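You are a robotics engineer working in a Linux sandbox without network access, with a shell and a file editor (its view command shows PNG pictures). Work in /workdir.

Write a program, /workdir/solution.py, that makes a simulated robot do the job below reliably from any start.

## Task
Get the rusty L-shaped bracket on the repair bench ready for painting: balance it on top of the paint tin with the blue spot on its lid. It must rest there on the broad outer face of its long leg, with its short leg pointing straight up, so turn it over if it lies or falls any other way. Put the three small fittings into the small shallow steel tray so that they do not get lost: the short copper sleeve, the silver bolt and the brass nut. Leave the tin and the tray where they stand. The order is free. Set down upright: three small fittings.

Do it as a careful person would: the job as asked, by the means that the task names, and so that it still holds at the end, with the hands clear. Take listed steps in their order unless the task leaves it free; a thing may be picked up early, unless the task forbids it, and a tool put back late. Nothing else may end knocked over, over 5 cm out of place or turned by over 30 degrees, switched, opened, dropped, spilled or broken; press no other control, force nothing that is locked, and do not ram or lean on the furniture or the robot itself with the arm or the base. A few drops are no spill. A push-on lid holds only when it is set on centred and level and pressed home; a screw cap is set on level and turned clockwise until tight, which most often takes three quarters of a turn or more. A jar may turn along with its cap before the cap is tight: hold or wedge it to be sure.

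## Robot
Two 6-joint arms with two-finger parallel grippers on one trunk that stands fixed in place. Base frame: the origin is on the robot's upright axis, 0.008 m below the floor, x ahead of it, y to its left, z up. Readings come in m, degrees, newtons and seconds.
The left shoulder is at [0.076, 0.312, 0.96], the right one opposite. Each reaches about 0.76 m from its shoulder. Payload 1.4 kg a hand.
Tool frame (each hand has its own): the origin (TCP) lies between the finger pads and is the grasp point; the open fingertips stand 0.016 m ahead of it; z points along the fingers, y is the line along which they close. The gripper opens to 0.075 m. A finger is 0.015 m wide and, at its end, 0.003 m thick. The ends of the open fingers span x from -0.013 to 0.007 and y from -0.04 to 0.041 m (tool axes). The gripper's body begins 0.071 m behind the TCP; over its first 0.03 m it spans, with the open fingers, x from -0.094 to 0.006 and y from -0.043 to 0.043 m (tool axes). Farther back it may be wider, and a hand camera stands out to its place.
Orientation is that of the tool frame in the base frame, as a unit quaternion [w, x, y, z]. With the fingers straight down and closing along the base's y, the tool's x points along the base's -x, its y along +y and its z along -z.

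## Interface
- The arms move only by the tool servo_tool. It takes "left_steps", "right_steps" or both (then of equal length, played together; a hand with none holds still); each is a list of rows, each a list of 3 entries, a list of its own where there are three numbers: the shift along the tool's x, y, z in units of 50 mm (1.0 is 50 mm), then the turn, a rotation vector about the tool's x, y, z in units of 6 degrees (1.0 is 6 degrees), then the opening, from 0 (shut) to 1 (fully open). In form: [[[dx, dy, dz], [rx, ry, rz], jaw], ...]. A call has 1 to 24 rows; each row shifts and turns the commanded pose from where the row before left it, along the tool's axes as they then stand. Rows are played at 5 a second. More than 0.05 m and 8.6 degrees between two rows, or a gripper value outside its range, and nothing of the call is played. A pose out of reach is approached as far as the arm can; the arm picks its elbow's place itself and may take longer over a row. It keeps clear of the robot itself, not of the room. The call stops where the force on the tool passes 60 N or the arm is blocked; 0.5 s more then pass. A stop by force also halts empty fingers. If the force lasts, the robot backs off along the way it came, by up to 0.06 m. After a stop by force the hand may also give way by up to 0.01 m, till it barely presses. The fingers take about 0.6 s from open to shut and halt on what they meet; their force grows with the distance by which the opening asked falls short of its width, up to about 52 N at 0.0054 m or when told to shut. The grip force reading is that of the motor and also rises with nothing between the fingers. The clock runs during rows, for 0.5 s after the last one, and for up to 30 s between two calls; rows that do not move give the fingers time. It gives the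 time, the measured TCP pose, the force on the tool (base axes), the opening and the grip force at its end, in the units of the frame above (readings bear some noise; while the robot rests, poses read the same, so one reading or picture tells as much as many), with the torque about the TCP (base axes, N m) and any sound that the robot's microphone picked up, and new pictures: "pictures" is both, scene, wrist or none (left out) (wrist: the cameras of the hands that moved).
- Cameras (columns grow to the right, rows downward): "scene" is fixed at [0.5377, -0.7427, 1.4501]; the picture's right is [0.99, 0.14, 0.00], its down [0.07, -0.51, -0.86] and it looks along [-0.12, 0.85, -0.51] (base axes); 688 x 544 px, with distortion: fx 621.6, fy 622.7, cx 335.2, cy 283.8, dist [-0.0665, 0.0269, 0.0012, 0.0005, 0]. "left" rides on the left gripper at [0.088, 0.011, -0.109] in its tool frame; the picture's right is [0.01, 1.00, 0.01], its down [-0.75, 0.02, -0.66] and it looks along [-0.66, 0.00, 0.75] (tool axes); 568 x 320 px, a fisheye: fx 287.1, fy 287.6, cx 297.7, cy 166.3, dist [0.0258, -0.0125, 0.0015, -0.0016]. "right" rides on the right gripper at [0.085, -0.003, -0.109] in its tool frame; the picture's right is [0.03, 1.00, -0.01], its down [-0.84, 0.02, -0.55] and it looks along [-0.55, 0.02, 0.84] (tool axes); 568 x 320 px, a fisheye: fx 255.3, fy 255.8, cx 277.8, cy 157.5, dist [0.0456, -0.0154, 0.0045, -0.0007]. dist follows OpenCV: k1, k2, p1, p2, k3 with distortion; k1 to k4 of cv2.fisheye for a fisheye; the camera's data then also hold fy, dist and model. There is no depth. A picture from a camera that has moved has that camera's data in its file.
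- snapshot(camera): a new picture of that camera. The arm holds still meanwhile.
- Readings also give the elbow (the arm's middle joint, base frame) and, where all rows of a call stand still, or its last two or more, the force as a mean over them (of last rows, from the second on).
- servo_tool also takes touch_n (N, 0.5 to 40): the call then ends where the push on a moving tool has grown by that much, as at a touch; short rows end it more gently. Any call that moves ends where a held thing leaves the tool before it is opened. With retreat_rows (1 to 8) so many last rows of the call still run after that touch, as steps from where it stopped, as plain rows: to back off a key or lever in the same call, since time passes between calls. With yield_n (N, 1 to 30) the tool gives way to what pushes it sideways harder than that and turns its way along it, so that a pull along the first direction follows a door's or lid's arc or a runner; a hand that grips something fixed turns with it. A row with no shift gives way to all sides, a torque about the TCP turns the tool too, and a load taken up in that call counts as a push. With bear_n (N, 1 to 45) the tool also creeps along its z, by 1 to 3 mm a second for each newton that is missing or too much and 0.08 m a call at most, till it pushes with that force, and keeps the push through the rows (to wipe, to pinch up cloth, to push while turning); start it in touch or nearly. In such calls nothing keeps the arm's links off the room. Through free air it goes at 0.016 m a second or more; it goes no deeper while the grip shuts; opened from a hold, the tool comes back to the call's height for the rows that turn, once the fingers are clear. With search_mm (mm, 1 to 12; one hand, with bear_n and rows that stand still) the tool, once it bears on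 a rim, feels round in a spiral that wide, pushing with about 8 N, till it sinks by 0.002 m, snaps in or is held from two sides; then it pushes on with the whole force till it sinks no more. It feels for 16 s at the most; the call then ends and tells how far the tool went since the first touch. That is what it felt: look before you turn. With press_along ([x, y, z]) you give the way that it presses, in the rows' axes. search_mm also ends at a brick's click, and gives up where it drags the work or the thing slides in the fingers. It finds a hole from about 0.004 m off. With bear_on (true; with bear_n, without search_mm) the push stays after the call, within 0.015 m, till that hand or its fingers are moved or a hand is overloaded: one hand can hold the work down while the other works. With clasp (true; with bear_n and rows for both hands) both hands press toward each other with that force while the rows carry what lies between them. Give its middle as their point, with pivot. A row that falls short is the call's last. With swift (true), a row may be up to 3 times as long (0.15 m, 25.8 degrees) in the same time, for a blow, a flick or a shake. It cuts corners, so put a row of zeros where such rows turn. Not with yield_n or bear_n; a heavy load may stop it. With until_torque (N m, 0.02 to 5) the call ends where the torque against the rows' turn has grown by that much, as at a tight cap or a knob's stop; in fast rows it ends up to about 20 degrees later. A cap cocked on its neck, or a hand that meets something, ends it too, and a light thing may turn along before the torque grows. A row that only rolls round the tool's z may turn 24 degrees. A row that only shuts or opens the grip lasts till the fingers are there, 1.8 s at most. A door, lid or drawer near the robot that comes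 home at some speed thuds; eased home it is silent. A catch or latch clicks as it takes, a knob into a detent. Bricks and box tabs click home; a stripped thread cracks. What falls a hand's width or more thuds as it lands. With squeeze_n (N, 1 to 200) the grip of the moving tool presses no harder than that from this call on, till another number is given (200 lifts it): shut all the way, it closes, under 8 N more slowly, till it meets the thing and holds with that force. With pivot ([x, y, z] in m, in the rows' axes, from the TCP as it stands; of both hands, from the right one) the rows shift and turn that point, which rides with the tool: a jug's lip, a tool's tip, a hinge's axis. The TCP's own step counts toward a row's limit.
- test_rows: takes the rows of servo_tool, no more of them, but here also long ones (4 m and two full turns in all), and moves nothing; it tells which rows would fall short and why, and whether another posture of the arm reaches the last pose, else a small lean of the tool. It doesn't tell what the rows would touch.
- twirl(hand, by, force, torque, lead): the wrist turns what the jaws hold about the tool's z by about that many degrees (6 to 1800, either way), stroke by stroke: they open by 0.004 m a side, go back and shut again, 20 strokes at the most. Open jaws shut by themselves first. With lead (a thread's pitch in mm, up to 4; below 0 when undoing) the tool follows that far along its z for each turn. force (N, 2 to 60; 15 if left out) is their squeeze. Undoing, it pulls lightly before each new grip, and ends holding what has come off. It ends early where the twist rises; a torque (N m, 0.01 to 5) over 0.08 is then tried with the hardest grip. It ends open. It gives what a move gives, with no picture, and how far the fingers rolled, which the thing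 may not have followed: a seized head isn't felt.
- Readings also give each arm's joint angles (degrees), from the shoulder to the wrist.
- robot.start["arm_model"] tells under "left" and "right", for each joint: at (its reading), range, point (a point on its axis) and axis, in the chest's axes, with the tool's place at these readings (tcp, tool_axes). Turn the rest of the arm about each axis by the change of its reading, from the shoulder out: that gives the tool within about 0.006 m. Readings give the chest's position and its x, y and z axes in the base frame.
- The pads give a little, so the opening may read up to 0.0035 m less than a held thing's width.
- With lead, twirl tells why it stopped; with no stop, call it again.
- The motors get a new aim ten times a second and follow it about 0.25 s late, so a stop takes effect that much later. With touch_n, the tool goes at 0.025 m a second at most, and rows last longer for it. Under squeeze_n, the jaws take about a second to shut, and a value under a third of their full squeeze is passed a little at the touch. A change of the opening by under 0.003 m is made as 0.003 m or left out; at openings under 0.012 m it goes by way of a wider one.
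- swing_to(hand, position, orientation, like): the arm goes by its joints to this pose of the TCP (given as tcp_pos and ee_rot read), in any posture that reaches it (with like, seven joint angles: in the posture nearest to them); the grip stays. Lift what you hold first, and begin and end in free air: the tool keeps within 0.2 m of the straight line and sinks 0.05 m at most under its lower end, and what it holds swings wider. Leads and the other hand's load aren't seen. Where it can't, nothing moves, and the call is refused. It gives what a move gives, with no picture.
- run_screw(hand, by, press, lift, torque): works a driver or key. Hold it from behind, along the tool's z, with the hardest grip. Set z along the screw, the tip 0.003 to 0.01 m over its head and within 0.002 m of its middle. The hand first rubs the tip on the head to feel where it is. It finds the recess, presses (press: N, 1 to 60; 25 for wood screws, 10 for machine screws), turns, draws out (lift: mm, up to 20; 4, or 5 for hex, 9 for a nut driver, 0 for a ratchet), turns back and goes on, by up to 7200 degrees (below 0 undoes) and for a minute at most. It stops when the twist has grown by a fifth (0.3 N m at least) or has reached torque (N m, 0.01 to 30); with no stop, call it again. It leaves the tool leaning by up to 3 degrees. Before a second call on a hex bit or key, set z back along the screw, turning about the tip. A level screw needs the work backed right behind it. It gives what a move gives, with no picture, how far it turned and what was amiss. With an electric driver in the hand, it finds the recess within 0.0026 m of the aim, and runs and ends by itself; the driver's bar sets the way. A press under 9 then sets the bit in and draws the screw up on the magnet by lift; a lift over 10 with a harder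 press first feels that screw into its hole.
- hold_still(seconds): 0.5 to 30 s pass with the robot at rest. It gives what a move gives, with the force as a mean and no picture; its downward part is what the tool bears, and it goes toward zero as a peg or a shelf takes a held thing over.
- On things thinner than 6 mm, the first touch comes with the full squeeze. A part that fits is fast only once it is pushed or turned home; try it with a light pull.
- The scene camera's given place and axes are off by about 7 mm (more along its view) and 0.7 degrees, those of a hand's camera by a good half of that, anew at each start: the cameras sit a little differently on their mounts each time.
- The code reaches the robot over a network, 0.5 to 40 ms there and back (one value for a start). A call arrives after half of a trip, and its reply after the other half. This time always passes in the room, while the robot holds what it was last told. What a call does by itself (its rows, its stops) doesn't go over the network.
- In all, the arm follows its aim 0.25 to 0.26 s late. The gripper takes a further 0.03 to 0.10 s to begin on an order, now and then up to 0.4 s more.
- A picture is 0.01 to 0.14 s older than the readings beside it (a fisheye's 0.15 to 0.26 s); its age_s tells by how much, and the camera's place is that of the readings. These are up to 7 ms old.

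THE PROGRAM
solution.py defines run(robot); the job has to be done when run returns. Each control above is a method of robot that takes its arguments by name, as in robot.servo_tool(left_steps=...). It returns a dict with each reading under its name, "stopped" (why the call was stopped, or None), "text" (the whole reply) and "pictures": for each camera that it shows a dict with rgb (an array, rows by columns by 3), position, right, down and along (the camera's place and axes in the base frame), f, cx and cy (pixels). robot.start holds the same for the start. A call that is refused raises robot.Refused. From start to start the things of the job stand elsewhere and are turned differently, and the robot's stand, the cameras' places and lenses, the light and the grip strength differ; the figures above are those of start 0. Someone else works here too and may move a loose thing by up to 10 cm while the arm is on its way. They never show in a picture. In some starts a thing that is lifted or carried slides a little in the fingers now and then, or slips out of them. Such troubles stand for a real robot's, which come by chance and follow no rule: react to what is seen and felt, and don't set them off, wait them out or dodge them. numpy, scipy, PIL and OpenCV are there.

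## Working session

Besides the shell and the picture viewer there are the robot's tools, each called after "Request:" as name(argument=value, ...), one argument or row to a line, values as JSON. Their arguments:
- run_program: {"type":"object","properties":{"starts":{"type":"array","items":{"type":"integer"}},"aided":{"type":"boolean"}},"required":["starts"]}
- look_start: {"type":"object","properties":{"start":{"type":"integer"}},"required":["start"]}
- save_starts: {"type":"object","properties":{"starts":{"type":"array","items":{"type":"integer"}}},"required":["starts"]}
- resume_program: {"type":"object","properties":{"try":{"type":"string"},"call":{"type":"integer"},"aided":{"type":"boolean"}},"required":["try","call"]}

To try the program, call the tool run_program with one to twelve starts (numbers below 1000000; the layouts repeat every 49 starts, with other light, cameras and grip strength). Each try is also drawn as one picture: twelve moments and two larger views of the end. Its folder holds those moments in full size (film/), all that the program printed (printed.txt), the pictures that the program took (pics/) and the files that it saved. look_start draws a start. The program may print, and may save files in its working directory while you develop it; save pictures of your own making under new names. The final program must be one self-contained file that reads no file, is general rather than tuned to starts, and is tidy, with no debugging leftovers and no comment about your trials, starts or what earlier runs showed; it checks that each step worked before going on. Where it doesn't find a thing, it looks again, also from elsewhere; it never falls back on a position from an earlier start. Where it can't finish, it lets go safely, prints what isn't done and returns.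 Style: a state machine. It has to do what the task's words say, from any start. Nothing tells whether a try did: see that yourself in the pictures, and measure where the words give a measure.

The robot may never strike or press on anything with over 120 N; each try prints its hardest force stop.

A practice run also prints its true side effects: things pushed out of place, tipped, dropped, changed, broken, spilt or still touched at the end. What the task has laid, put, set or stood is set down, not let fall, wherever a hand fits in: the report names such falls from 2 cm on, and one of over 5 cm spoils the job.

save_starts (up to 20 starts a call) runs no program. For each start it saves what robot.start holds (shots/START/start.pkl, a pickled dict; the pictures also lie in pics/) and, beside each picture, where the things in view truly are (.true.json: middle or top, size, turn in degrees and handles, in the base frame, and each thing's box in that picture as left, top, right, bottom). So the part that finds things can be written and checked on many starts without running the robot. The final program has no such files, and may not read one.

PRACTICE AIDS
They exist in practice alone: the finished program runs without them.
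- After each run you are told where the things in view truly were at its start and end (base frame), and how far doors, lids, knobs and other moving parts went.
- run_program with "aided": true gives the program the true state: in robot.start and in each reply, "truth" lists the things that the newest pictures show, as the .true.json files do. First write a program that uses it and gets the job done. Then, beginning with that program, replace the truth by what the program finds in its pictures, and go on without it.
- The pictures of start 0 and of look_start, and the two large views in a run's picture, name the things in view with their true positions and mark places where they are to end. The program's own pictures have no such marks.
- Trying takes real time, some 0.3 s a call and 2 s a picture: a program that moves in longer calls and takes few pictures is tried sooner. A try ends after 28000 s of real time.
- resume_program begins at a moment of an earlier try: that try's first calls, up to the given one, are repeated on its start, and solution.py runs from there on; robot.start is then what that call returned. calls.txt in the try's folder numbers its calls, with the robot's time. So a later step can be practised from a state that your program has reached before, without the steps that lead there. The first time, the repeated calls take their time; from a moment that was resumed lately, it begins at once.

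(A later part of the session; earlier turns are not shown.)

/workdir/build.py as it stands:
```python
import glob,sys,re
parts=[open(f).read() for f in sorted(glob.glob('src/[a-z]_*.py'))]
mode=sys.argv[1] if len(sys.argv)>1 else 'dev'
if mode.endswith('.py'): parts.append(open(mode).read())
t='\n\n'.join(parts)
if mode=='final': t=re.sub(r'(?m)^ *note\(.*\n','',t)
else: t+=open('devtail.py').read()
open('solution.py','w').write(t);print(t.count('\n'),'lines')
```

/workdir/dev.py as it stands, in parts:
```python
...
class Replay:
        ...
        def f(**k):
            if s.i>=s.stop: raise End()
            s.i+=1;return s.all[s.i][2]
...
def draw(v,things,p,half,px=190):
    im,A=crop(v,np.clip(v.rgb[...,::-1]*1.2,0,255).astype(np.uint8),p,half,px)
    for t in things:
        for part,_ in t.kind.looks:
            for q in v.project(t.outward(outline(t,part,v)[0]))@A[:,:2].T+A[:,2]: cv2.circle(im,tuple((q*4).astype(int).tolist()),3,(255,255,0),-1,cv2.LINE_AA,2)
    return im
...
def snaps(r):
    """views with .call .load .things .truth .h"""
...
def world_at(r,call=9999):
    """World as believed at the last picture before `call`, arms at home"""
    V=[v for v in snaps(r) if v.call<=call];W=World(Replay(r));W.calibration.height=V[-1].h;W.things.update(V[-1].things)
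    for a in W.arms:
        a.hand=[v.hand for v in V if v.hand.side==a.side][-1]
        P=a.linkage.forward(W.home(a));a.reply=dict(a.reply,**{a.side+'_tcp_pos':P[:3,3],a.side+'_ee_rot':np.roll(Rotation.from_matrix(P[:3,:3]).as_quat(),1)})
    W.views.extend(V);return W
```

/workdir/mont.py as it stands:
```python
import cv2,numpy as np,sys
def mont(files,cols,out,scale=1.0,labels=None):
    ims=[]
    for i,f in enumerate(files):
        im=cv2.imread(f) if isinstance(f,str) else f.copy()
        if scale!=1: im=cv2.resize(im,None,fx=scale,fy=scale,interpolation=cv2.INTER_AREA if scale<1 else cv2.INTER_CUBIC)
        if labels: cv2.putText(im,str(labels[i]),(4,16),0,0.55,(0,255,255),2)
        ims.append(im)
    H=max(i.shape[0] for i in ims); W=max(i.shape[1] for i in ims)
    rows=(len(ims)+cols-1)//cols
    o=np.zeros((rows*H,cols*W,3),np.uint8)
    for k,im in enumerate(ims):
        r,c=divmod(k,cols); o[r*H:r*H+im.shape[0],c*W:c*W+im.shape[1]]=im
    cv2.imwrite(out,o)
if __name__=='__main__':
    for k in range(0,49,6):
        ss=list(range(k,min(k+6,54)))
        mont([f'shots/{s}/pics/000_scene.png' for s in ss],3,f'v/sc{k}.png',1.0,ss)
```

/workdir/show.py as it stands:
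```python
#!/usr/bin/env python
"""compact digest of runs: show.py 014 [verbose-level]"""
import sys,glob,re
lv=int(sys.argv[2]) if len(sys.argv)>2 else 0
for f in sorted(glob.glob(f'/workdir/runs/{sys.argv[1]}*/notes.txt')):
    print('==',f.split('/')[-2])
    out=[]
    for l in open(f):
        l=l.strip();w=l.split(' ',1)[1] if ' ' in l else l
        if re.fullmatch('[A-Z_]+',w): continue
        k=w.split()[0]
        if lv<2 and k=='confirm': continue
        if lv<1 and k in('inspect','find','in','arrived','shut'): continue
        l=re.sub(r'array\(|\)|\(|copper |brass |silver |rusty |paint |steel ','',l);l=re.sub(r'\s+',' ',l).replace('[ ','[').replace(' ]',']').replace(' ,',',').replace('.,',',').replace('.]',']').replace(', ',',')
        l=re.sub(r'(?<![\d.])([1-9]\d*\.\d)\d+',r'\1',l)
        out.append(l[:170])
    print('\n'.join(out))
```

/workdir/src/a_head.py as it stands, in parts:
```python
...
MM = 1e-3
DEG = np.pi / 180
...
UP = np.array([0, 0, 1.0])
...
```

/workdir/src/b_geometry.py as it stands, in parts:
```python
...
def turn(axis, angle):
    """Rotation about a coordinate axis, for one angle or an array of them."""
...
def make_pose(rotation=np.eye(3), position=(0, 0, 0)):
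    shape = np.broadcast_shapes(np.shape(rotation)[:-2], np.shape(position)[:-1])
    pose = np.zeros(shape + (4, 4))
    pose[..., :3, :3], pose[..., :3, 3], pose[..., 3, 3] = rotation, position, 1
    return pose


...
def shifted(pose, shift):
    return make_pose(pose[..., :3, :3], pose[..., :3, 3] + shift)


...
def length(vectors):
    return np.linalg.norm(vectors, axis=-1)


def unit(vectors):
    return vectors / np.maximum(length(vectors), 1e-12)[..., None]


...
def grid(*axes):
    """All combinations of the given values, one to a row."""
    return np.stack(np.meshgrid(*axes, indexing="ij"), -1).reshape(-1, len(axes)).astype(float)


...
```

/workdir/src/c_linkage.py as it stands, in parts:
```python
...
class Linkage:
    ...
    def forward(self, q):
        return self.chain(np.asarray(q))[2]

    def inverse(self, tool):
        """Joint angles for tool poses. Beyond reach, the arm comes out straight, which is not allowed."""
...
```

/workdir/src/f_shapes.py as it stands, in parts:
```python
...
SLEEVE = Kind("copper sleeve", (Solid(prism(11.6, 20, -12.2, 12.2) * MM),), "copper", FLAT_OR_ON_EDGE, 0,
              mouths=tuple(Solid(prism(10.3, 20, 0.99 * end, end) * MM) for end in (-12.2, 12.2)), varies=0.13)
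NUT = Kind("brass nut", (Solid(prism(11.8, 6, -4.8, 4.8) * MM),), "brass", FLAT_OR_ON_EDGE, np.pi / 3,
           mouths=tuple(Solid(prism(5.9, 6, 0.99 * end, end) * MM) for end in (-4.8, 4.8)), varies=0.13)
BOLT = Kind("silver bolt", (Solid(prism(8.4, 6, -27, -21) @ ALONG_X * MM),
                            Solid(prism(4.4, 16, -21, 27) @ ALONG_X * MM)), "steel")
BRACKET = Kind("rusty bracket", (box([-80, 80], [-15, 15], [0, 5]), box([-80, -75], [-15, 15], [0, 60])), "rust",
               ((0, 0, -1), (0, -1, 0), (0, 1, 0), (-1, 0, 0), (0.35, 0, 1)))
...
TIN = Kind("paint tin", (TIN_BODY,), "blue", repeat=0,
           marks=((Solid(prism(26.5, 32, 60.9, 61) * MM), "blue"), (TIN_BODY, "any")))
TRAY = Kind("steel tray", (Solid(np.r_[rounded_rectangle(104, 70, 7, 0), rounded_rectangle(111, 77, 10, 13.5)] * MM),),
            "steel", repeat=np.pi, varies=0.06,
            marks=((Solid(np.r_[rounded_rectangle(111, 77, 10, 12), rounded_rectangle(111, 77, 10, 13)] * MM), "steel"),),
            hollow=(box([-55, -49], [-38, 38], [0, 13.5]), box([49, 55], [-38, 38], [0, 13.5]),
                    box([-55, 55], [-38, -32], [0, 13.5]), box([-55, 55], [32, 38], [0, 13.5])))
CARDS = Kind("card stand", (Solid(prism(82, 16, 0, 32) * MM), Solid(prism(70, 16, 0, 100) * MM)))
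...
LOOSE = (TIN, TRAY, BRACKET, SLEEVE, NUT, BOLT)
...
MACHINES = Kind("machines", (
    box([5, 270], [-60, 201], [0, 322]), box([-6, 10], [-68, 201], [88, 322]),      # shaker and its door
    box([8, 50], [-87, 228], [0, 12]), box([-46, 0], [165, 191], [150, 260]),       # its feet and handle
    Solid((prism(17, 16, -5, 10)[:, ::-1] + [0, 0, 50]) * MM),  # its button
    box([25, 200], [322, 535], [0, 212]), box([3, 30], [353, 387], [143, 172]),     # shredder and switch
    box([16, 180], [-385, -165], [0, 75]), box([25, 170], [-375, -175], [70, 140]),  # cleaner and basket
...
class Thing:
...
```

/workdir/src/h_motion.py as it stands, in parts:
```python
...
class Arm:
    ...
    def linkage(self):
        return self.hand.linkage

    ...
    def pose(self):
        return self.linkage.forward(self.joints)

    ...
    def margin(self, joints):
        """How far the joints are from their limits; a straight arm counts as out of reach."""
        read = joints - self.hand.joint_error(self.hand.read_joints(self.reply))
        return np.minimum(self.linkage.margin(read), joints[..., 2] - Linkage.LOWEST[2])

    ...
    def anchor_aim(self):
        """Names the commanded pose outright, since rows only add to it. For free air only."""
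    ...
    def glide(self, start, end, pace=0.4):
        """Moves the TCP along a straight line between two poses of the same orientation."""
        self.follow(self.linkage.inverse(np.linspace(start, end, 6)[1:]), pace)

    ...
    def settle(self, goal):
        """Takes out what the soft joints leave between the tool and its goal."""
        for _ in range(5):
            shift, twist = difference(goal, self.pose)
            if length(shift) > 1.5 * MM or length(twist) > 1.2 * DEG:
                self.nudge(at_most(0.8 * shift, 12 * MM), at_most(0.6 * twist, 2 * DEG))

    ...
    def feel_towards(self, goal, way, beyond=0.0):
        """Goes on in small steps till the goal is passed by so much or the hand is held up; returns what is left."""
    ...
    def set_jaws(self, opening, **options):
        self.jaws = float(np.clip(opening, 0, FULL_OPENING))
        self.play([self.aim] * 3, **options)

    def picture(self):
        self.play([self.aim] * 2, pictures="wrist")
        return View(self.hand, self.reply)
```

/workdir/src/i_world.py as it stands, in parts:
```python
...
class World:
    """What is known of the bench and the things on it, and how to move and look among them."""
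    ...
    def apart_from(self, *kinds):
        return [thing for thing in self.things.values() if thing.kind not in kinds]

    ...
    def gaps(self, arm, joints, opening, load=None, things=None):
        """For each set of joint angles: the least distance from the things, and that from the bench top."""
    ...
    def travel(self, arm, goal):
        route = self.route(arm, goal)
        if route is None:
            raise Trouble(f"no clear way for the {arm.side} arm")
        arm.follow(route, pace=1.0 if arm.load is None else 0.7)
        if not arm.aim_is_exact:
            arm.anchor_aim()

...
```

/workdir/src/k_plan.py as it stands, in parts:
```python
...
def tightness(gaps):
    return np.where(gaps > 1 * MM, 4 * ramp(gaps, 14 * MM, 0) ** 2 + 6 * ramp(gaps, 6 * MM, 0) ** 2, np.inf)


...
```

```bash
cd /workdir && for s in 40 28 35; do python show.py 018_start$s 1 | grep -vE "in hand|find" | awk '/drag/{f=1} f||/==/' | cut -c1-125 | head -34; done
```

```text
== 018_start40
[164] plan bolt 0 drag left 6.4 w 9 [[-14,71,33,13,13,62],35,0.74,[-14,48,77,-8,13,62],35,0.74]
[173] TROUBLE the bolt is not where it was
[177] inspect bolt [0.08,0,0.06,0,0.04,0,0.03,0] [1.0,0.98,[0.741,0.102,0.915],[-28.0,-18.6,-0]]
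[190] inspect bolt [0.57,0,0.57,0,0.57,0,0.45,0] [1.0,0.981,[0.725,0.112,0.915],[0.095,-0.613,-0]]
[190] plan bolt 0 drag left 4.5 w 16 [[-12,63,43,20,34,80],42,0.74,[-8,46,74,7,38,83],42,0.74]
[213] arrived -2.1 [0.049 0.614 0.15] [-0.662 0.085 0.793]
[214] shut 0.0 0.0161 0.0
[214] TROUBLE the fingers did not meet the bolt as they should
[221] inspect bolt [0.63,0,0.59,0,0.52,0,0.52,0] [1.0,0.996,[0.737,0.114,0.915],[11.7,1.9,-0]]
[221] plan bolt 0 drag left 5.1 w 16 [[-11,69,32,26,9,-103],42,-0.74,[-7,50,70,9,12,-100],42,-0.74]
[239] arrived 0.2 [0.382 -0.221 -2.1] [0.86 0.392 -0.115]
[240] shut 0.0 0.0164 30.1
[240] TROUBLE the fingers did not meet the bolt as they should
[246] inspect bolt [0.51,0,0.51,0,0.5,0,0.4,0] [1.0,1.0,[0.743,0.115,0.915],[6.3,0.674,-0]]
[246] plan bolt 0 drag left 6.3 w 18 [[-17,62,54,-4,12,57],44,0.74,[-21,47,82,-18,8,56],44,0.74]
[268] arrived -2.8 [0.008 0.189 0.752] [-1.4 -1.5 0.922]
[269] shut 0.0 0.0175 19.6
[269] TROUBLE the fingers did not meet the bolt as they should
[275] inspect bolt [0.62,0,0.61,0,0.6,0,0.47,0] [1.0,1.0,[0.751,0.123,0.916],[7.7,7.4,-0]]
[275] plan bolt 0 drag left 7.5 w 17 [[-10,70,37,9,36,69],43,0.74,[-5,48,79,-8,41,72],43,0.74]
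[293] arrived -2.2 [1.0 -0.48 0.213] [-0.976 -0.709 0.483]
[294] shut 0.0 0.0165 3.0
[294] TROUBLE the fingers did not meet the bolt as they should
[301] inspect bolt [0.61,0,0.61,0,0.6,0,0.46,0] [1.0,0.993,[0.758,0.127,0.916],[6.7,3.8,0]]
[301] plan bolt 0 drag left 7.9 w 17 [[-18,71,32,11,-0,54],43,0.74,[-8,43,85,-14,8,59],43,0.74]
[324] arrived -1.0 [-1.7 0.035 -0.982] [-1.0 -0.23 0.491]
[325] shut 0.0004 0.0173 0.0
[325] TROUBLE the fingers did not meet the bolt as they should
[332] inspect bolt [0.61,0,0.6,0,0.43,0,0.43,0] [1.0,1.0,[0.759,0.135,0.916],[1.9,7.8,-0]]
[332] plan sleeve 0 drag left 12.4 w 31 [[-5,76,24,11,2,-52],47,-0.74,[2,53,68,-10,9,-49],57,-0.74]
[350] arrived 9.0 [-1.4 -1.7 -11.0] [1.7 -2.9 -0.947]
[350] TROUBLE the hand was held up on its way to the sleeve
[357] inspect sleeve [0.8,0,0.79,0,0.79,0,0.79,0] [1.0,0.925,[0.796,0.189,0.921],[0.341,0.073,0]]
== 018_start28
[219] plan bolt 0 drag left 6.0 w 16 [[-28,72,26,24,-12,-67],42,-0.74,[-23,45,78,-1,-8,-65],42,-0.74]
[241] arrived -2.0 [0.017 0.74 0.03] [0.132 0.095 -0.627]
[242] shut 0.0 0.0163 43.0
[242] TROUBLE the fingers did not meet the bolt as they should
[249] inspect bolt [0.59,0,0.59,0,0.59,0,0.49,0] [1.0,0.98,[0.724,-0.033,0.913],[2.9,2.1,-0]]
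[249] plan bolt 0 drag left 10.9 w 17 [[-28,71,32,13,-11,-61],43,-0.74,[-26,44,83,-11,-9,-60],43,-0.74]
[269] arrived 8.1 [-1.7 1.0 -10.0] [1.8 -1.6 -0.345]
[269] TROUBLE the hand was held up on its way to the bolt
[277] inspect bolt [0.61,0,0.61,0,0.61,0,0.58,0] [1.0,0.98,[0.724,-0.034,0.913],[0.775,-0.912,-0]]
[277] plan bolt 0 drag left 16.5 w 17 [[-28,76,21,20,-12,-63],43,-0.74,[-22,43,84,-10,-7,-60],43,-0.74]
[296] arrived 2.0 [0.132 0.503 -4.0] [0.347 -0.866 0.359]
[297] shut 0.0 0.0174 19.1
[297] TROUBLE the fingers did not meet the bolt as they should
[303] inspect bolt [0.72,0,0.72,0,0.72,0,0.72,0] [1.0,0.98,[0.731,-0.038,0.913],[6.3,-4.4,0]]
[303] plan bolt 0 drag left 11.3 w 17 [[-24,80,20,10,32,62],43,0.74,[-16,45,87,-20,40,66],43,0.74]
[321] arrived 6.4 [1.3 -0.722 -8.4] [-0.243 0.133 0.489]
[321] TROUBLE the hand was held up on its way to the bolt
[328] inspect bolt [0.72,0,0.72,0,0.71,0,0.71,0] [1.0,1.0,[0.732,-0.037,0.913],[1.4,-0.124,-0]]
[328] plan bolt 0 drag left 13.7 w 18 [[-24,79,22,9,29,61],44,0.74,[-16,45,88,-21,37,64],44,0.74]
[350] arrived 4.1 [-0.571 0.759 -6.1] [-2.1 -0.551 2.1]
[351] shut 0.0 0.018 0.1
[351] TROUBLE the fingers did not meet the bolt as they should
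[359] inspect bolt [0.7,0,0.69,0,0.69,0,0.69,0] [1.0,0.987,[0.735,-0.032,0.913],[3.3,4.1,0]]
[359] plan bolt 0 drag left 16.5 w 17 [[-24,80,21,9,28,60],43,0.74,[-16,45,88,-22,35,63],43,0.74]
[376] arrived 5.0 [-1.4 0.797 -6.9] [-2.3 -1.1 2.4]
[377] shut 0.0 0.0175 0.0
[377] TROUBLE the fingers did not meet the bolt as they should
[383] inspect bolt [0.72,0,0.72,0,0.72,0,0.53,0] [1.0,1.0,[0.739,-0.024,0.913],[3.3,5.2,0]]
[390] cpu 130
== 018_start35
[205] plan bolt 0 drag left 5.7 w 15 [[-25,54,59,10,-25,27],41,0.59,[-32,28,104,-6,-31,23],41,0.59]
[213] TROUBLE the bolt is not where it was
[218] inspect bolt [0.15,0,0.12,0,0.1,0,0.04,0] [1.0,0.99,[0.755,0.078,0.909],[44.5,-22.0,-0]]
[230] inspect bolt [0.06,0,0.06,0,0.06,0,0.05,0] [1.0,1.0,[0.35,0.271,0.909],[2.3,-1.9,0]]
[245] inspect bolt [0.1,0,0.1,0,0.09,0,0.09,0] [1.0,1.0,[0.412,0.744,0.91],[1.3,3.0,0]]
[269] inspect bolt [0.15,0,0.13,0,0.12,0,0.12,0] [1.0,0.981,[0.554,0.584,0.91],[-6.7,-2.2,-0]]
[292] inspect bolt [0.12,0,0.11,0,0.11,0,0.11,0] [1.0,1.0,[0.437,-0.176,0.91],[1.4,-4.2,-0]]
[315] cpu 176
```

```bash
cd /workdir && cat t13.py; python - <<'E'
from dev import *
ims=[];lb=[]
for s in (40,28,35):
    N=open(f'runs/018_start{s}/notes.txt').read().split('\n');calls=[int(l[1:l.index(']')]) for l in N if l.endswith(' GRIP')]
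    V=snaps(f'018_start{s}')
    sel=[v for v in V if v.call in calls and BOLT in v.things and length(v.tool[:3,3]-v.things[BOLT].position)<.1][:3]+[v for v in V if BOLT in v.things and length(v.eye-v.things[BOLT].position)<.22][-1:]
    for v in sel: ims.append(draw(v,[v.things[BOLT]],v.things[BOLT].position,.08,380));lb.append(f'{s}:{v.call}')
mont(ims,4,'v/a.png',1,lb)
E
```

```text
from dev import *
L=loadlog(sys.argv[1]);a,b=int(sys.argv[2]),int(sys.argv[3])
for i in range(a,b+1):
    n,k,d=L[i]
    s='left' if ('left_steps' in k or k.get('hand')=='left') else 'right'
    rows=k.get(s+'_steps',[])
    sh=np.sum([r[0] for r in rows],0)*50 if rows else 0
    print(i,n[:5],s[0],len(rows),np.round(sh,1),'t',d['time_s'],np.array(d[s+'_tcp_pos'])*1000,d[s+'_ft_force'],d[s+'_grip_width'],d[s+'_grasp_force'],d['stopped'] or '',[ (t['name'][-7:],t['centre'],t['yaw'],t['tilt']) for t in d.get('truth',[]) if 'centre' in t and any(w in t['name'] for w in sys.argv[4:])] if d['pictures'] else '', d.get('sound',''))
```

View /workdir/v/a.png

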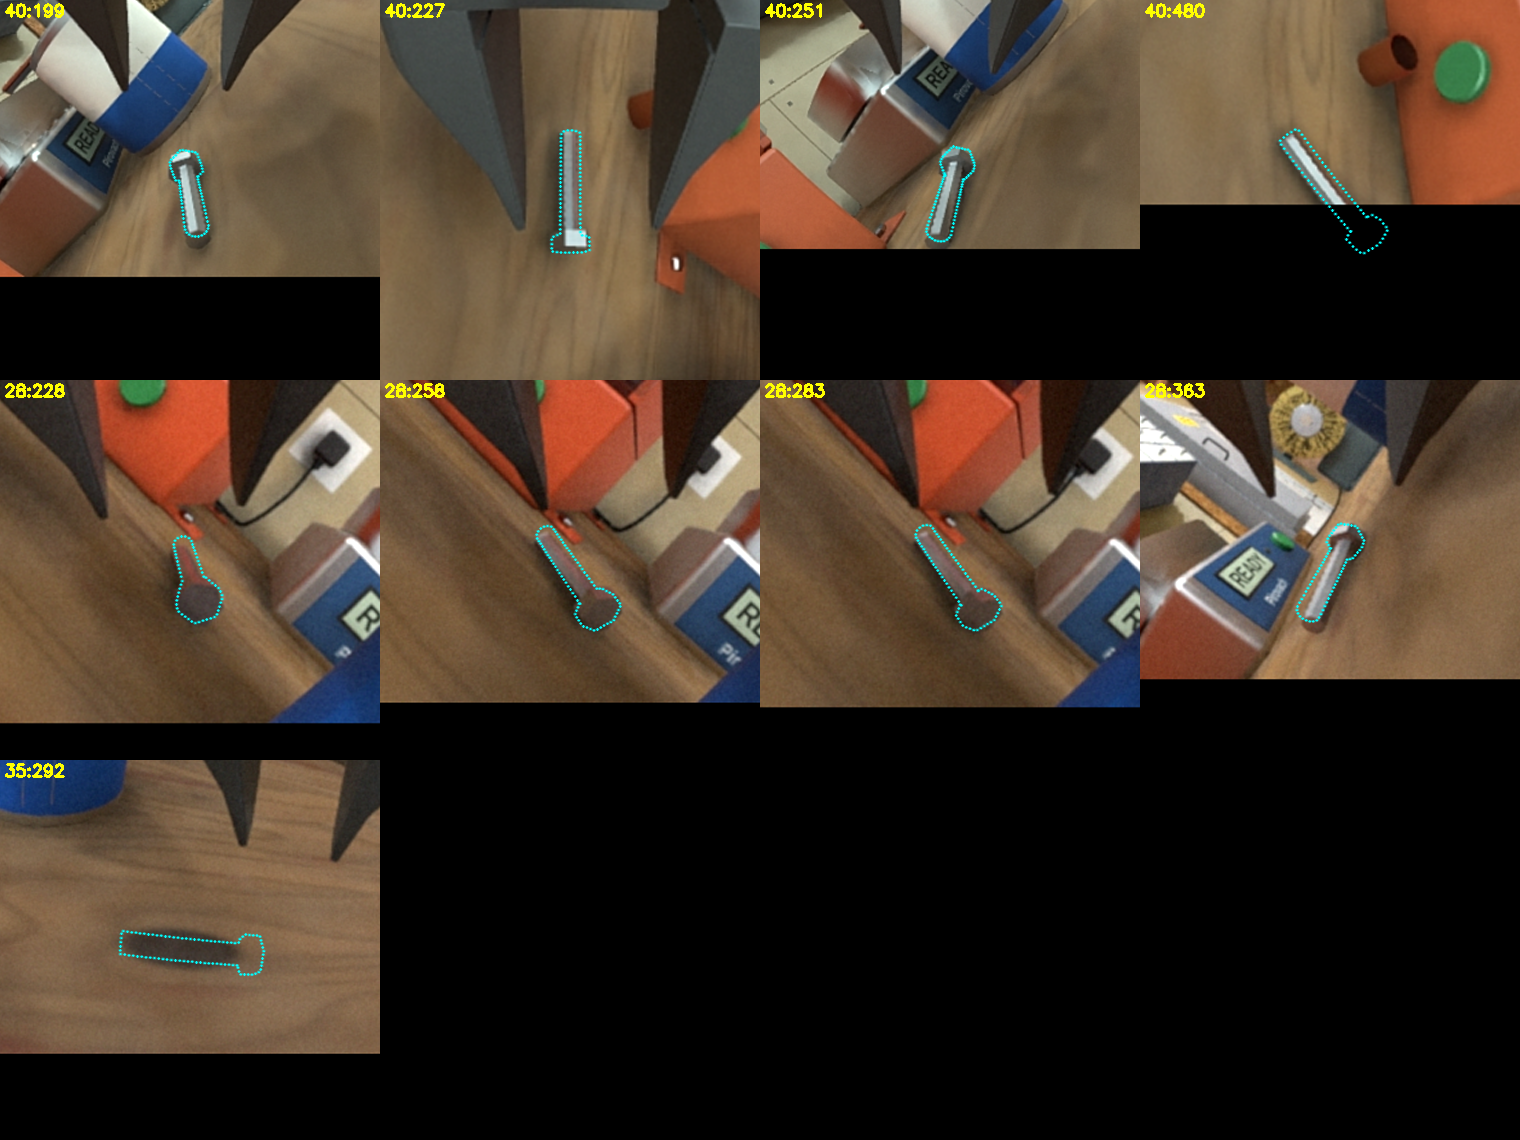

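```bash
cd /workdir && cat > mkx.py <<'E'
"""mkx.py RUN CALL body.py: builds an experiment that starts from the believed state at that call"""
from dev import *
W=world_at(sys.argv[1],int(sys.argv[2]))
S=dict(err=[a.hand.errors.tolist() for a in W.arms],h=float(W.height),things={k.name:(t.pose.tolist(),float(t.size)) for k,t in W.things.items()})
pre=f'''
_S={S!r}
def restored(robot):
    W=World(robot);W.calibration.height=_S['h'];K={{k.name:k for k in (*LOOSE,CARDS,MACHINES)}}
    for a,e in zip(W.arms,_S['err']): a.hand.errors[:]=e
    for n,(p,s) in _S['things'].items(): W.things[K[n]]=Thing(K[n],np.array(p),s)
    return W
NAMES={{BOLT:'large bolt',NUT:'large brass nut',SLEEVE:'large coupling',TRAY:'drip tray',BRACKET:'rusty bracket',TIN:'bedroom paint tin'}}
def true(robot,k):
    r=robot.snapshot(camera='scene');return next((t for t in r['truth'] if t['name']==NAMES[k] and 'centre' in t),None)
'''
open('v/x.py','w').write(pre+open(sys.argv[3]).read());os.system('python build.py v/x.py')
E
cat > x3.py <<'E'
def run(robot):
    W=restored(robot);a=W.arms[0];a.anchor_aim();a.set_jaws(0)
    for k,local,over in ((NUT,[0,0,4.8],10),(BOLT,[0,0,4.4],8),(SLEEVE,[0,0,12.2],11)):
        t=W.things[k];spot=t.position+UP*local[2]*MM*t.size;d=spot-a.linkage.base;az=np.arctan2(d[1],d[0])
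        h,p,r=(grid(np.arange(-30,31,5),np.arange(60,76,1),[-90,90])*DEG).T
        R=turn(Z,az+h)@turn(Y,np.pi-p)@turn(Z,r);T=make_pose(R,spot-R@[0,0,(16-over)*MM]+4*MM*UP)
        q=a.linkage.inverse(T);g,b=W.gaps(a,q,0.0,things=W.apart_from(k));c=np.where((a.margin(q)>0)&(b>0),-p*3+abs(h)+tightness(g),np.inf);i=c.argmin()
        print(k.name,(q[i]/DEG).round(),p[i]/DEG,g[i].round(3),b[i].round(3),c[i].round(1))
        if not np.isfinite(c[i]): continue
        T=T[i];back=unit(UP-T[:3,Z]);out=shifted(T,8*MM*UP+40*MM*back)
        W.travel(a,a.linkage.inverse(out));a.settle(out);a.picture();t0=true(robot,k)
        a.feel_towards(shifted(T,8*MM*UP),-back);left=a.feel_towards(T,-UP,beyond=8*MM);a.picture()
        P=a.linkage.forward(a.unhindered);f0=a.reply['left_ft_force'];pull=-unit(d*[1,1,0])*.06
        a.glide(P,shifted(P,pull),pace=.12);a.picture();f1=a.reply['left_ft_force'];z1=a.pose[2,3]-T[2,3]
        a.glide(a.pose,shifted(a.pose,.05*UP));a.picture();t1=true(robot,k)
        print(round(left/MM,1),round((P-T)[2,3]/MM,1),round(z1/MM,1),f0,f1,[(x['centre'],x['yaw'],x['tilt']) for x in (t0,t1) if x])
        if t0 and t1: W.things[k]=replace(t,pose=shifted(t.pose,np.subtract(t1['centre'],t0['centre'])))
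E
python mkx.py 016_start19 72 x3.py
```

```text
2142 lines
```

Request:
resume_program(
  try="016_start19",
  call=72,
  aided=true,
)

```text
start 19: the program ran to its end; ended at 286 s after 56 calls; force stops 0; side effects: coupling tipped; picture: runs/019_start19/film.png
truly, at the start (base frame, m): rusty bracket middle [0.521, -0.243, 0.935], turned 48.0 degrees; bedroom paint tin middle [0.706, -0.078, 0.966], turned -25.0 degrees; large bolt middle [0.712, 0.009, 0.911], turned 6.0 degrees; drip tray top [0.534, 0.154, 0.909], turned -15.0 degrees; large brass nut middle [0.662, 0.136, 0.91], turned 86.0 degrees; large coupling middle [0.717, 0.115, 0.917], turned 106.0 degrees; drip tray middle [0.534, 0.154, 0.912], turned -15.0 degrees; card stand middle [0.591, 0.378, 0.92], turned -142.0 degrees; expired card middle [0.567, 0.409, 0.958], turned -142.0 degrees; expired card middle [0.582, 0.39, 0.958], turned -142.0 degrees; expired card middle [0.597, 0.37, 0.958], turned -142.0 degrees; expired card middle [0.616, 0.346, 0.958], turned -142.0 degrees
truly, at the end (base frame, m): rusty bracket middle [0.521, -0.243, 0.935], turned 48.0 degrees; bedroom paint tin middle [0.706, -0.078, 0.966], turned -25.0 degrees; large bolt middle [0.664, 0.032, 0.911], turned 5.0 degrees; drip tray top [0.518, 0.153, 0.909], turned -9.0 degrees; large brass nut middle [0.662, 0.136, 0.91], turned 86.0 degrees; large coupling middle [0.694, 0.116, 0.916], turned 66.0 degrees; drip tray middle [0.518, 0.153, 0.912], turned -9.0 degrees; paint shaker start button middle [0.79, -0.015, 0.955], slid to -0.0 (shut 0.0, open 0.004); paint shaker door middle [0.791, 0.059, 1.11], turned to 0.0 degrees (shut 0.0, open 110.0); expired card middle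 [0.616, 0.346, 0.958], turned -142.0 degrees; expired card middle [0.597, 0.37, 0.958], turned -142.0 degrees; card stand middle [0.591, 0.378, 0.92], turned -142.0 degrees; expired card middle [0.582, 0.39, 0.958], turned -142.0 degrees; expired card middle [0.567, 0.409, 0.958], turned -142.0 degrees; shredder switch middle [0.827, 0.354, 1.063], turned to 0.0 degrees (shut 0.0, open 50.0); paint shaker cradle middle [0.966, 0.048, 1.067], turned to 0.0 degrees (shut -12.0, open 12.0)
truly, parts that move: wire wheel turns from 0 (shut) to 360 (open) degrees: 0 at the start, 0 to 0 on the way, 0 at the end; paint shaker door turns from 0 (shut) to 110 (open) degrees: 0 at the start, 0 to 0 on the way, 0 at the end; paint shaker start button slides from 0 (shut) to 4 (open) mm: -0 at the start, -0 to -0 on the way, -0 at the end; shredder switch turns from 0 (shut) to 50 (open) degrees: 0 at the start, 0 to 0 on the way, 0 at the end; paint shaker clamp slides from 0 (shut) to 36 (open) mm: 0 at the start, 0 to 0 on the way, 0 at the end; wire wheel switch turns from 0 (shut) to 50 (open) degrees: -0 at the start, -0 to -0 on the way, -0 at the end; ultrasonic cleaner start button slides from 0 (shut) to 4 (open) mm: -0 at the start, -0 to -0 on the way, -0 at the end; paint shaker cradle turns from -12 (shut) to 12 (open) degrees: 0 at the start, 0 to 0 on the way, 0 at the end
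brass nut [ -3.  54.  66.   8.  36. -66.] 59.99999999999999 -0.01 0.006 inf
silver bolt [-27.  60.  60.  -5.   2.  91.] 65.0 0.016 0.001 -3.3
0.5 -9.5 0.1 [0.5, 0.1, 2.7] [5.5, -2.2, 0.4] [([0.712, 0.009, 0.911], 6.0, 4), ([0.664, 0.032, 0.911], 5.0, 4)]
copper sleeve [ -7.  58.  67. -14.  22. -82.] 71.0 0.009 0.002 -3.0
8.5 -0.5 -10.2 [0.9, 0.8, 1.1] [5.2, -0.8, -0.5] [([0.717, 0.115, 0.917], 106.0, 0), ([0.694, 0.116, 0.916], 66.0, 90)]
```

```bash
cd /workdir && ls runs/019_start19/film runs/019_start19/pics | head -60 | tr '\n' ' '; python t13.py 019_start19 1 54 tray coupl | grep -E "tray|upling" | cut -c1-220; python - <<'E'
from dev import *
F=sorted(glob.glob('runs/019_start19/film/*.png'));ims=[cv2.imread(f) for f in F];print(ims[0].shape)
mont(ims[2:11],3,'v/a.png',.8,[f[-12:] for f in F[2:11]])
E
```

```text
runs/019_start19/film: 00_0s.png 01_18s.png 02_36s.png 03_54s.png 04_74s.png 05_95s.png 06_145s.png 07_173s.png 08_213s.png 09_244s.png 10_268s.png 11_286s.png  runs/019_start19/pics: 097_left.json 097_left.png 098_left.json 098_left.png 099_right.json 099_right.png 107_left.json 107_left.png 108_scene.json 108_scene.png 125_left.json 125_left.png 127_left.json 127_left.png 129_left.json 129_left.png 130_scene.json 130_scene.png 139_left.json 139_left.png 140_scene.json 140_scene.png 151_left.json 151_left.png 154_left.json 154_left.png 156_left.json 156_left.png 157_scene.json 157_scene.png 7 servo l 2 [0. 0. 0.] t 231.1 [692.5  24.4 963.2] [0.1, -0.8, -2.0] 0.0 40.1  [('oupling', [0.717, 0.115, 0.917], 106.0, 0), ('ip tray', [0.534, 0.154, 0.912], -15.0, 0)] 
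(400, 640, 3)Traceback (most recent call last):
  File "/workdir/t13.py", line 8, in <module>
    print(i,n[:5],s[0],len(rows),np.round(sh,1),'t',d['time_s'],np.array(d[s+'_tcp_pos'])*1000,d[s+'_ft_force'],d[s+'_grip_width'],d[s+'_grasp_force'],d['stopped'] or '',[ (t['name'][-7:],t['centre'],t['yaw'],t['tilt']) for t in d.get('truth',[]) if 'centre' in t and any(w in t['name'] for w in sys.argv[4:])] if d['pictures'] else '', d.get('sound',''))
                                                    ~^^^^^^^^^^
KeyError: 'time_s'
```

View /workdir/v/a.png

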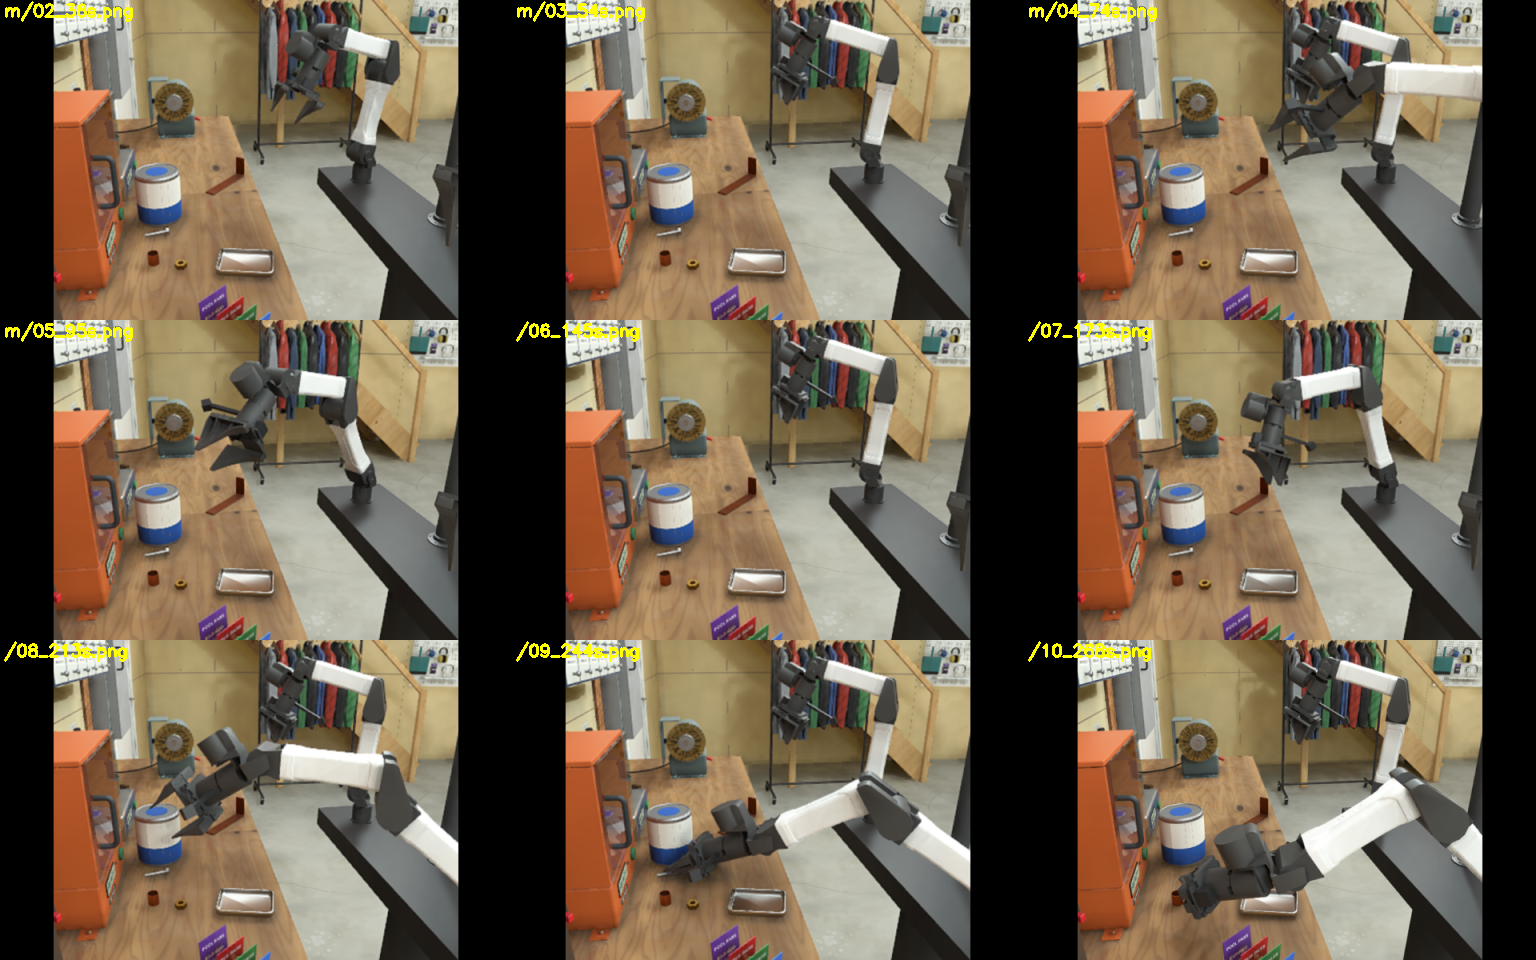

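```bash
cd /workdir && sed -i "s/^    s='left' if/    if n=='snapshot': continue\n    s='left' if/" t13.py && python t13.py 019_start19 26 56 tray coupl | cut -c1-200 | sed 's/servo //' ; python - <<'E'
from dev import *
F=[f'runs/019_start19/pics/{k}_left.png' for k in (125,151,154)];mont([cv2.imread(f)[::-1,::-1] for f in F],3,'v/a.png',.9,[f[-12:] for f in F])
E
```

```text
26 l 2 [0. 0. 0.] t 250.8 [663.3  36.2 919.2] [5.5, -2.2, 0.4] 0.0 40.4  [('oupling', [0.717, 0.115, 0.917], 106.0, 0), ('ip tray', [0.534, 0.154, 0.912], -15.0, 0)] 
27 l 8 [  1.5  57.6 -17.8] t 252.9 [662.4  37.6 954.2] [-0.7, 0.9, -3.1] 0.0 40.4   
28 l 2 [0. 0. 0.] t 253.8 [662.4  37.6 954.1] [0.2, 0.3, -3.0] 0.0 40.6  [('oupling', [0.717, 0.115, 0.917], 106.0, 0), ('ip tray', [0.534, 0.154, 0.912], -15.0, 0)] 
30 l 18 [ 52.1  61.9 -29.7] t 258.5 [ 671.9   84.5 1015.4] [-5.2, -0.2, -1.2] 0.0 40.4   
31 l 18 [-64.2  76.8  12.5] t 262.6 [699.  128.8 982.7] [1.2, -0.7, 1.6] 0.0 41.2   
32 l 3 [-0.5  8.   2.5] t 263.7 [697.8 128.2 968. ] [-2.6, -0.1, 0.8] 0.0 40.5   
33 l 2 [-1.2 -3.3 -0.8] t 264.7 [698.2 129.2 968.2] [-3.8, -0.4, 0.5] 0.0 40.4   
34 l 2 [-0.3 -3.2 -0.6] t 265.6 [698.6 129.2 968.3] [-4.1, 1.1, -1.0] 0.0 40.4   
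35 l 2 [-0.2 -3.  -0.9] t 266.5 [699.2 129.6 970.1] [0.1, -1.1, -1.7] 0.0 40.6   
36 l 1 [ 0.3 -1.6 -0.6] t 267.2 [699.1 129.2 969.9] [-3.5, 0.0, -0.6] 0.0 40.0   
37 l 2 [0. 0. 0.] t 268.1 [699.2 129.5 969.8] [-2.6, 0.8, -1.8] 0.0 40.5  [('oupling', [0.717, 0.115, 0.917], 106.0, 0), ('ip tray', [0.534, 0.154, 0.912], -15.0, 0)] 
39 l 5 [ 0.2  6.2 10.3] t 269.7 [705.1 126.9 968.8] [-7.6, 1.1, 0.0] 0.0 40.2   
40 l 5 [0.7 8.8 8.5] t 271.2 [708.3 125.2 957. ] [-7.4, 1.0, 0.3] 0.0 40.3   
41 l 3 [0.8 4.6 7.3] t 272.4 [712.5 121.9 950.1] [-11.6, 2.0, 1.9] 0.0 40.1   
42 l 2 [0.4 2.7 4.3] t 273.3 [715.8 120.4 945.3] [-9.0, 1.1, 1.4] 0.0 40.6   
43 l 1 [0.7 1.4 2.3] t 274.0 [716.4 118.8 943.7] [-6.1, 1.9, 1.1] 0.0 40.8   
44 l 1 [-0.1  1.1  1.7] t 274.7 [717.8 118.2 942.3] [-8.0, 1.1, 0.8] 0.0 40.5   
45 l 1 [0.  1.3 1.5] t 275.4 [717.9 117.9 940.6] [-6.4, 1.3, 0.3] 0.0 40.8   
46 l 1 [-0.1  0.3  1.1] t 276.2 [719.3 117.5 940.6] [-7.3, 1.6, 1.1] 0.0 40.8   
47 l 2 [0.1 3.3 0.9] t 277.1 [720.1 117.5 939.6] [-5.5, 1.1, 1.1] 0.0 41.0   
48 l 2 [0.4 3.1 0.3] t 278.0 [720.6 117.5 940.6] [4.0, -0.7, 1.7] 0.0 40.9   
49 l 2 [0. 0. 0.] t 278.9 [720.6 117.5 940.3] [0.9, 0.8, 1.1] 0.0 40.4  [('oupling', [0.717, 0.115, 0.917], 106.0, 0), ('ip tray', [0.534, 0.154, 0.912], -15.0, 0)] 
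50 l 15 [ 14.5  20.8 -53.7] t 282.5 [664.1 130.6 921.1] [7.6, -1.1, -1.2] 0.0 41.2   
51 l 2 [0. 0. 0.] t 283.4 [663.9 130.5 920.3] [5.2, -0.8, -0.5] 0.0 41.0  [('oupling', [0.694, 0.116, 0.916], 66.0, 90), ('ip tray', [0.519, 0.153, 0.912], -9.0, 0)] 
52 l 7 [  1.2 -38.1 -13.7] t 285.3 [662.  130.6 956.2] [-1.2, -0.5, -2.5] 0.0 40.6   
53 l 2 [0. 0. 0.] t 286.2 [662.  130.6 956.2] [-0.5, 0.2, -2.3] 0.0 40.3  [('oupling', [0.694, 0.116, 0.916], 66.0, 90), ('ip tray', [0.518, 0.153, 0.912], -9.0, 0)] Traceback (most recent call last):
  File "/workdir/t13.py", line 4, in <module>
    n,k,d=L[i]
          ~^^^
IndexError: list index out of range
```

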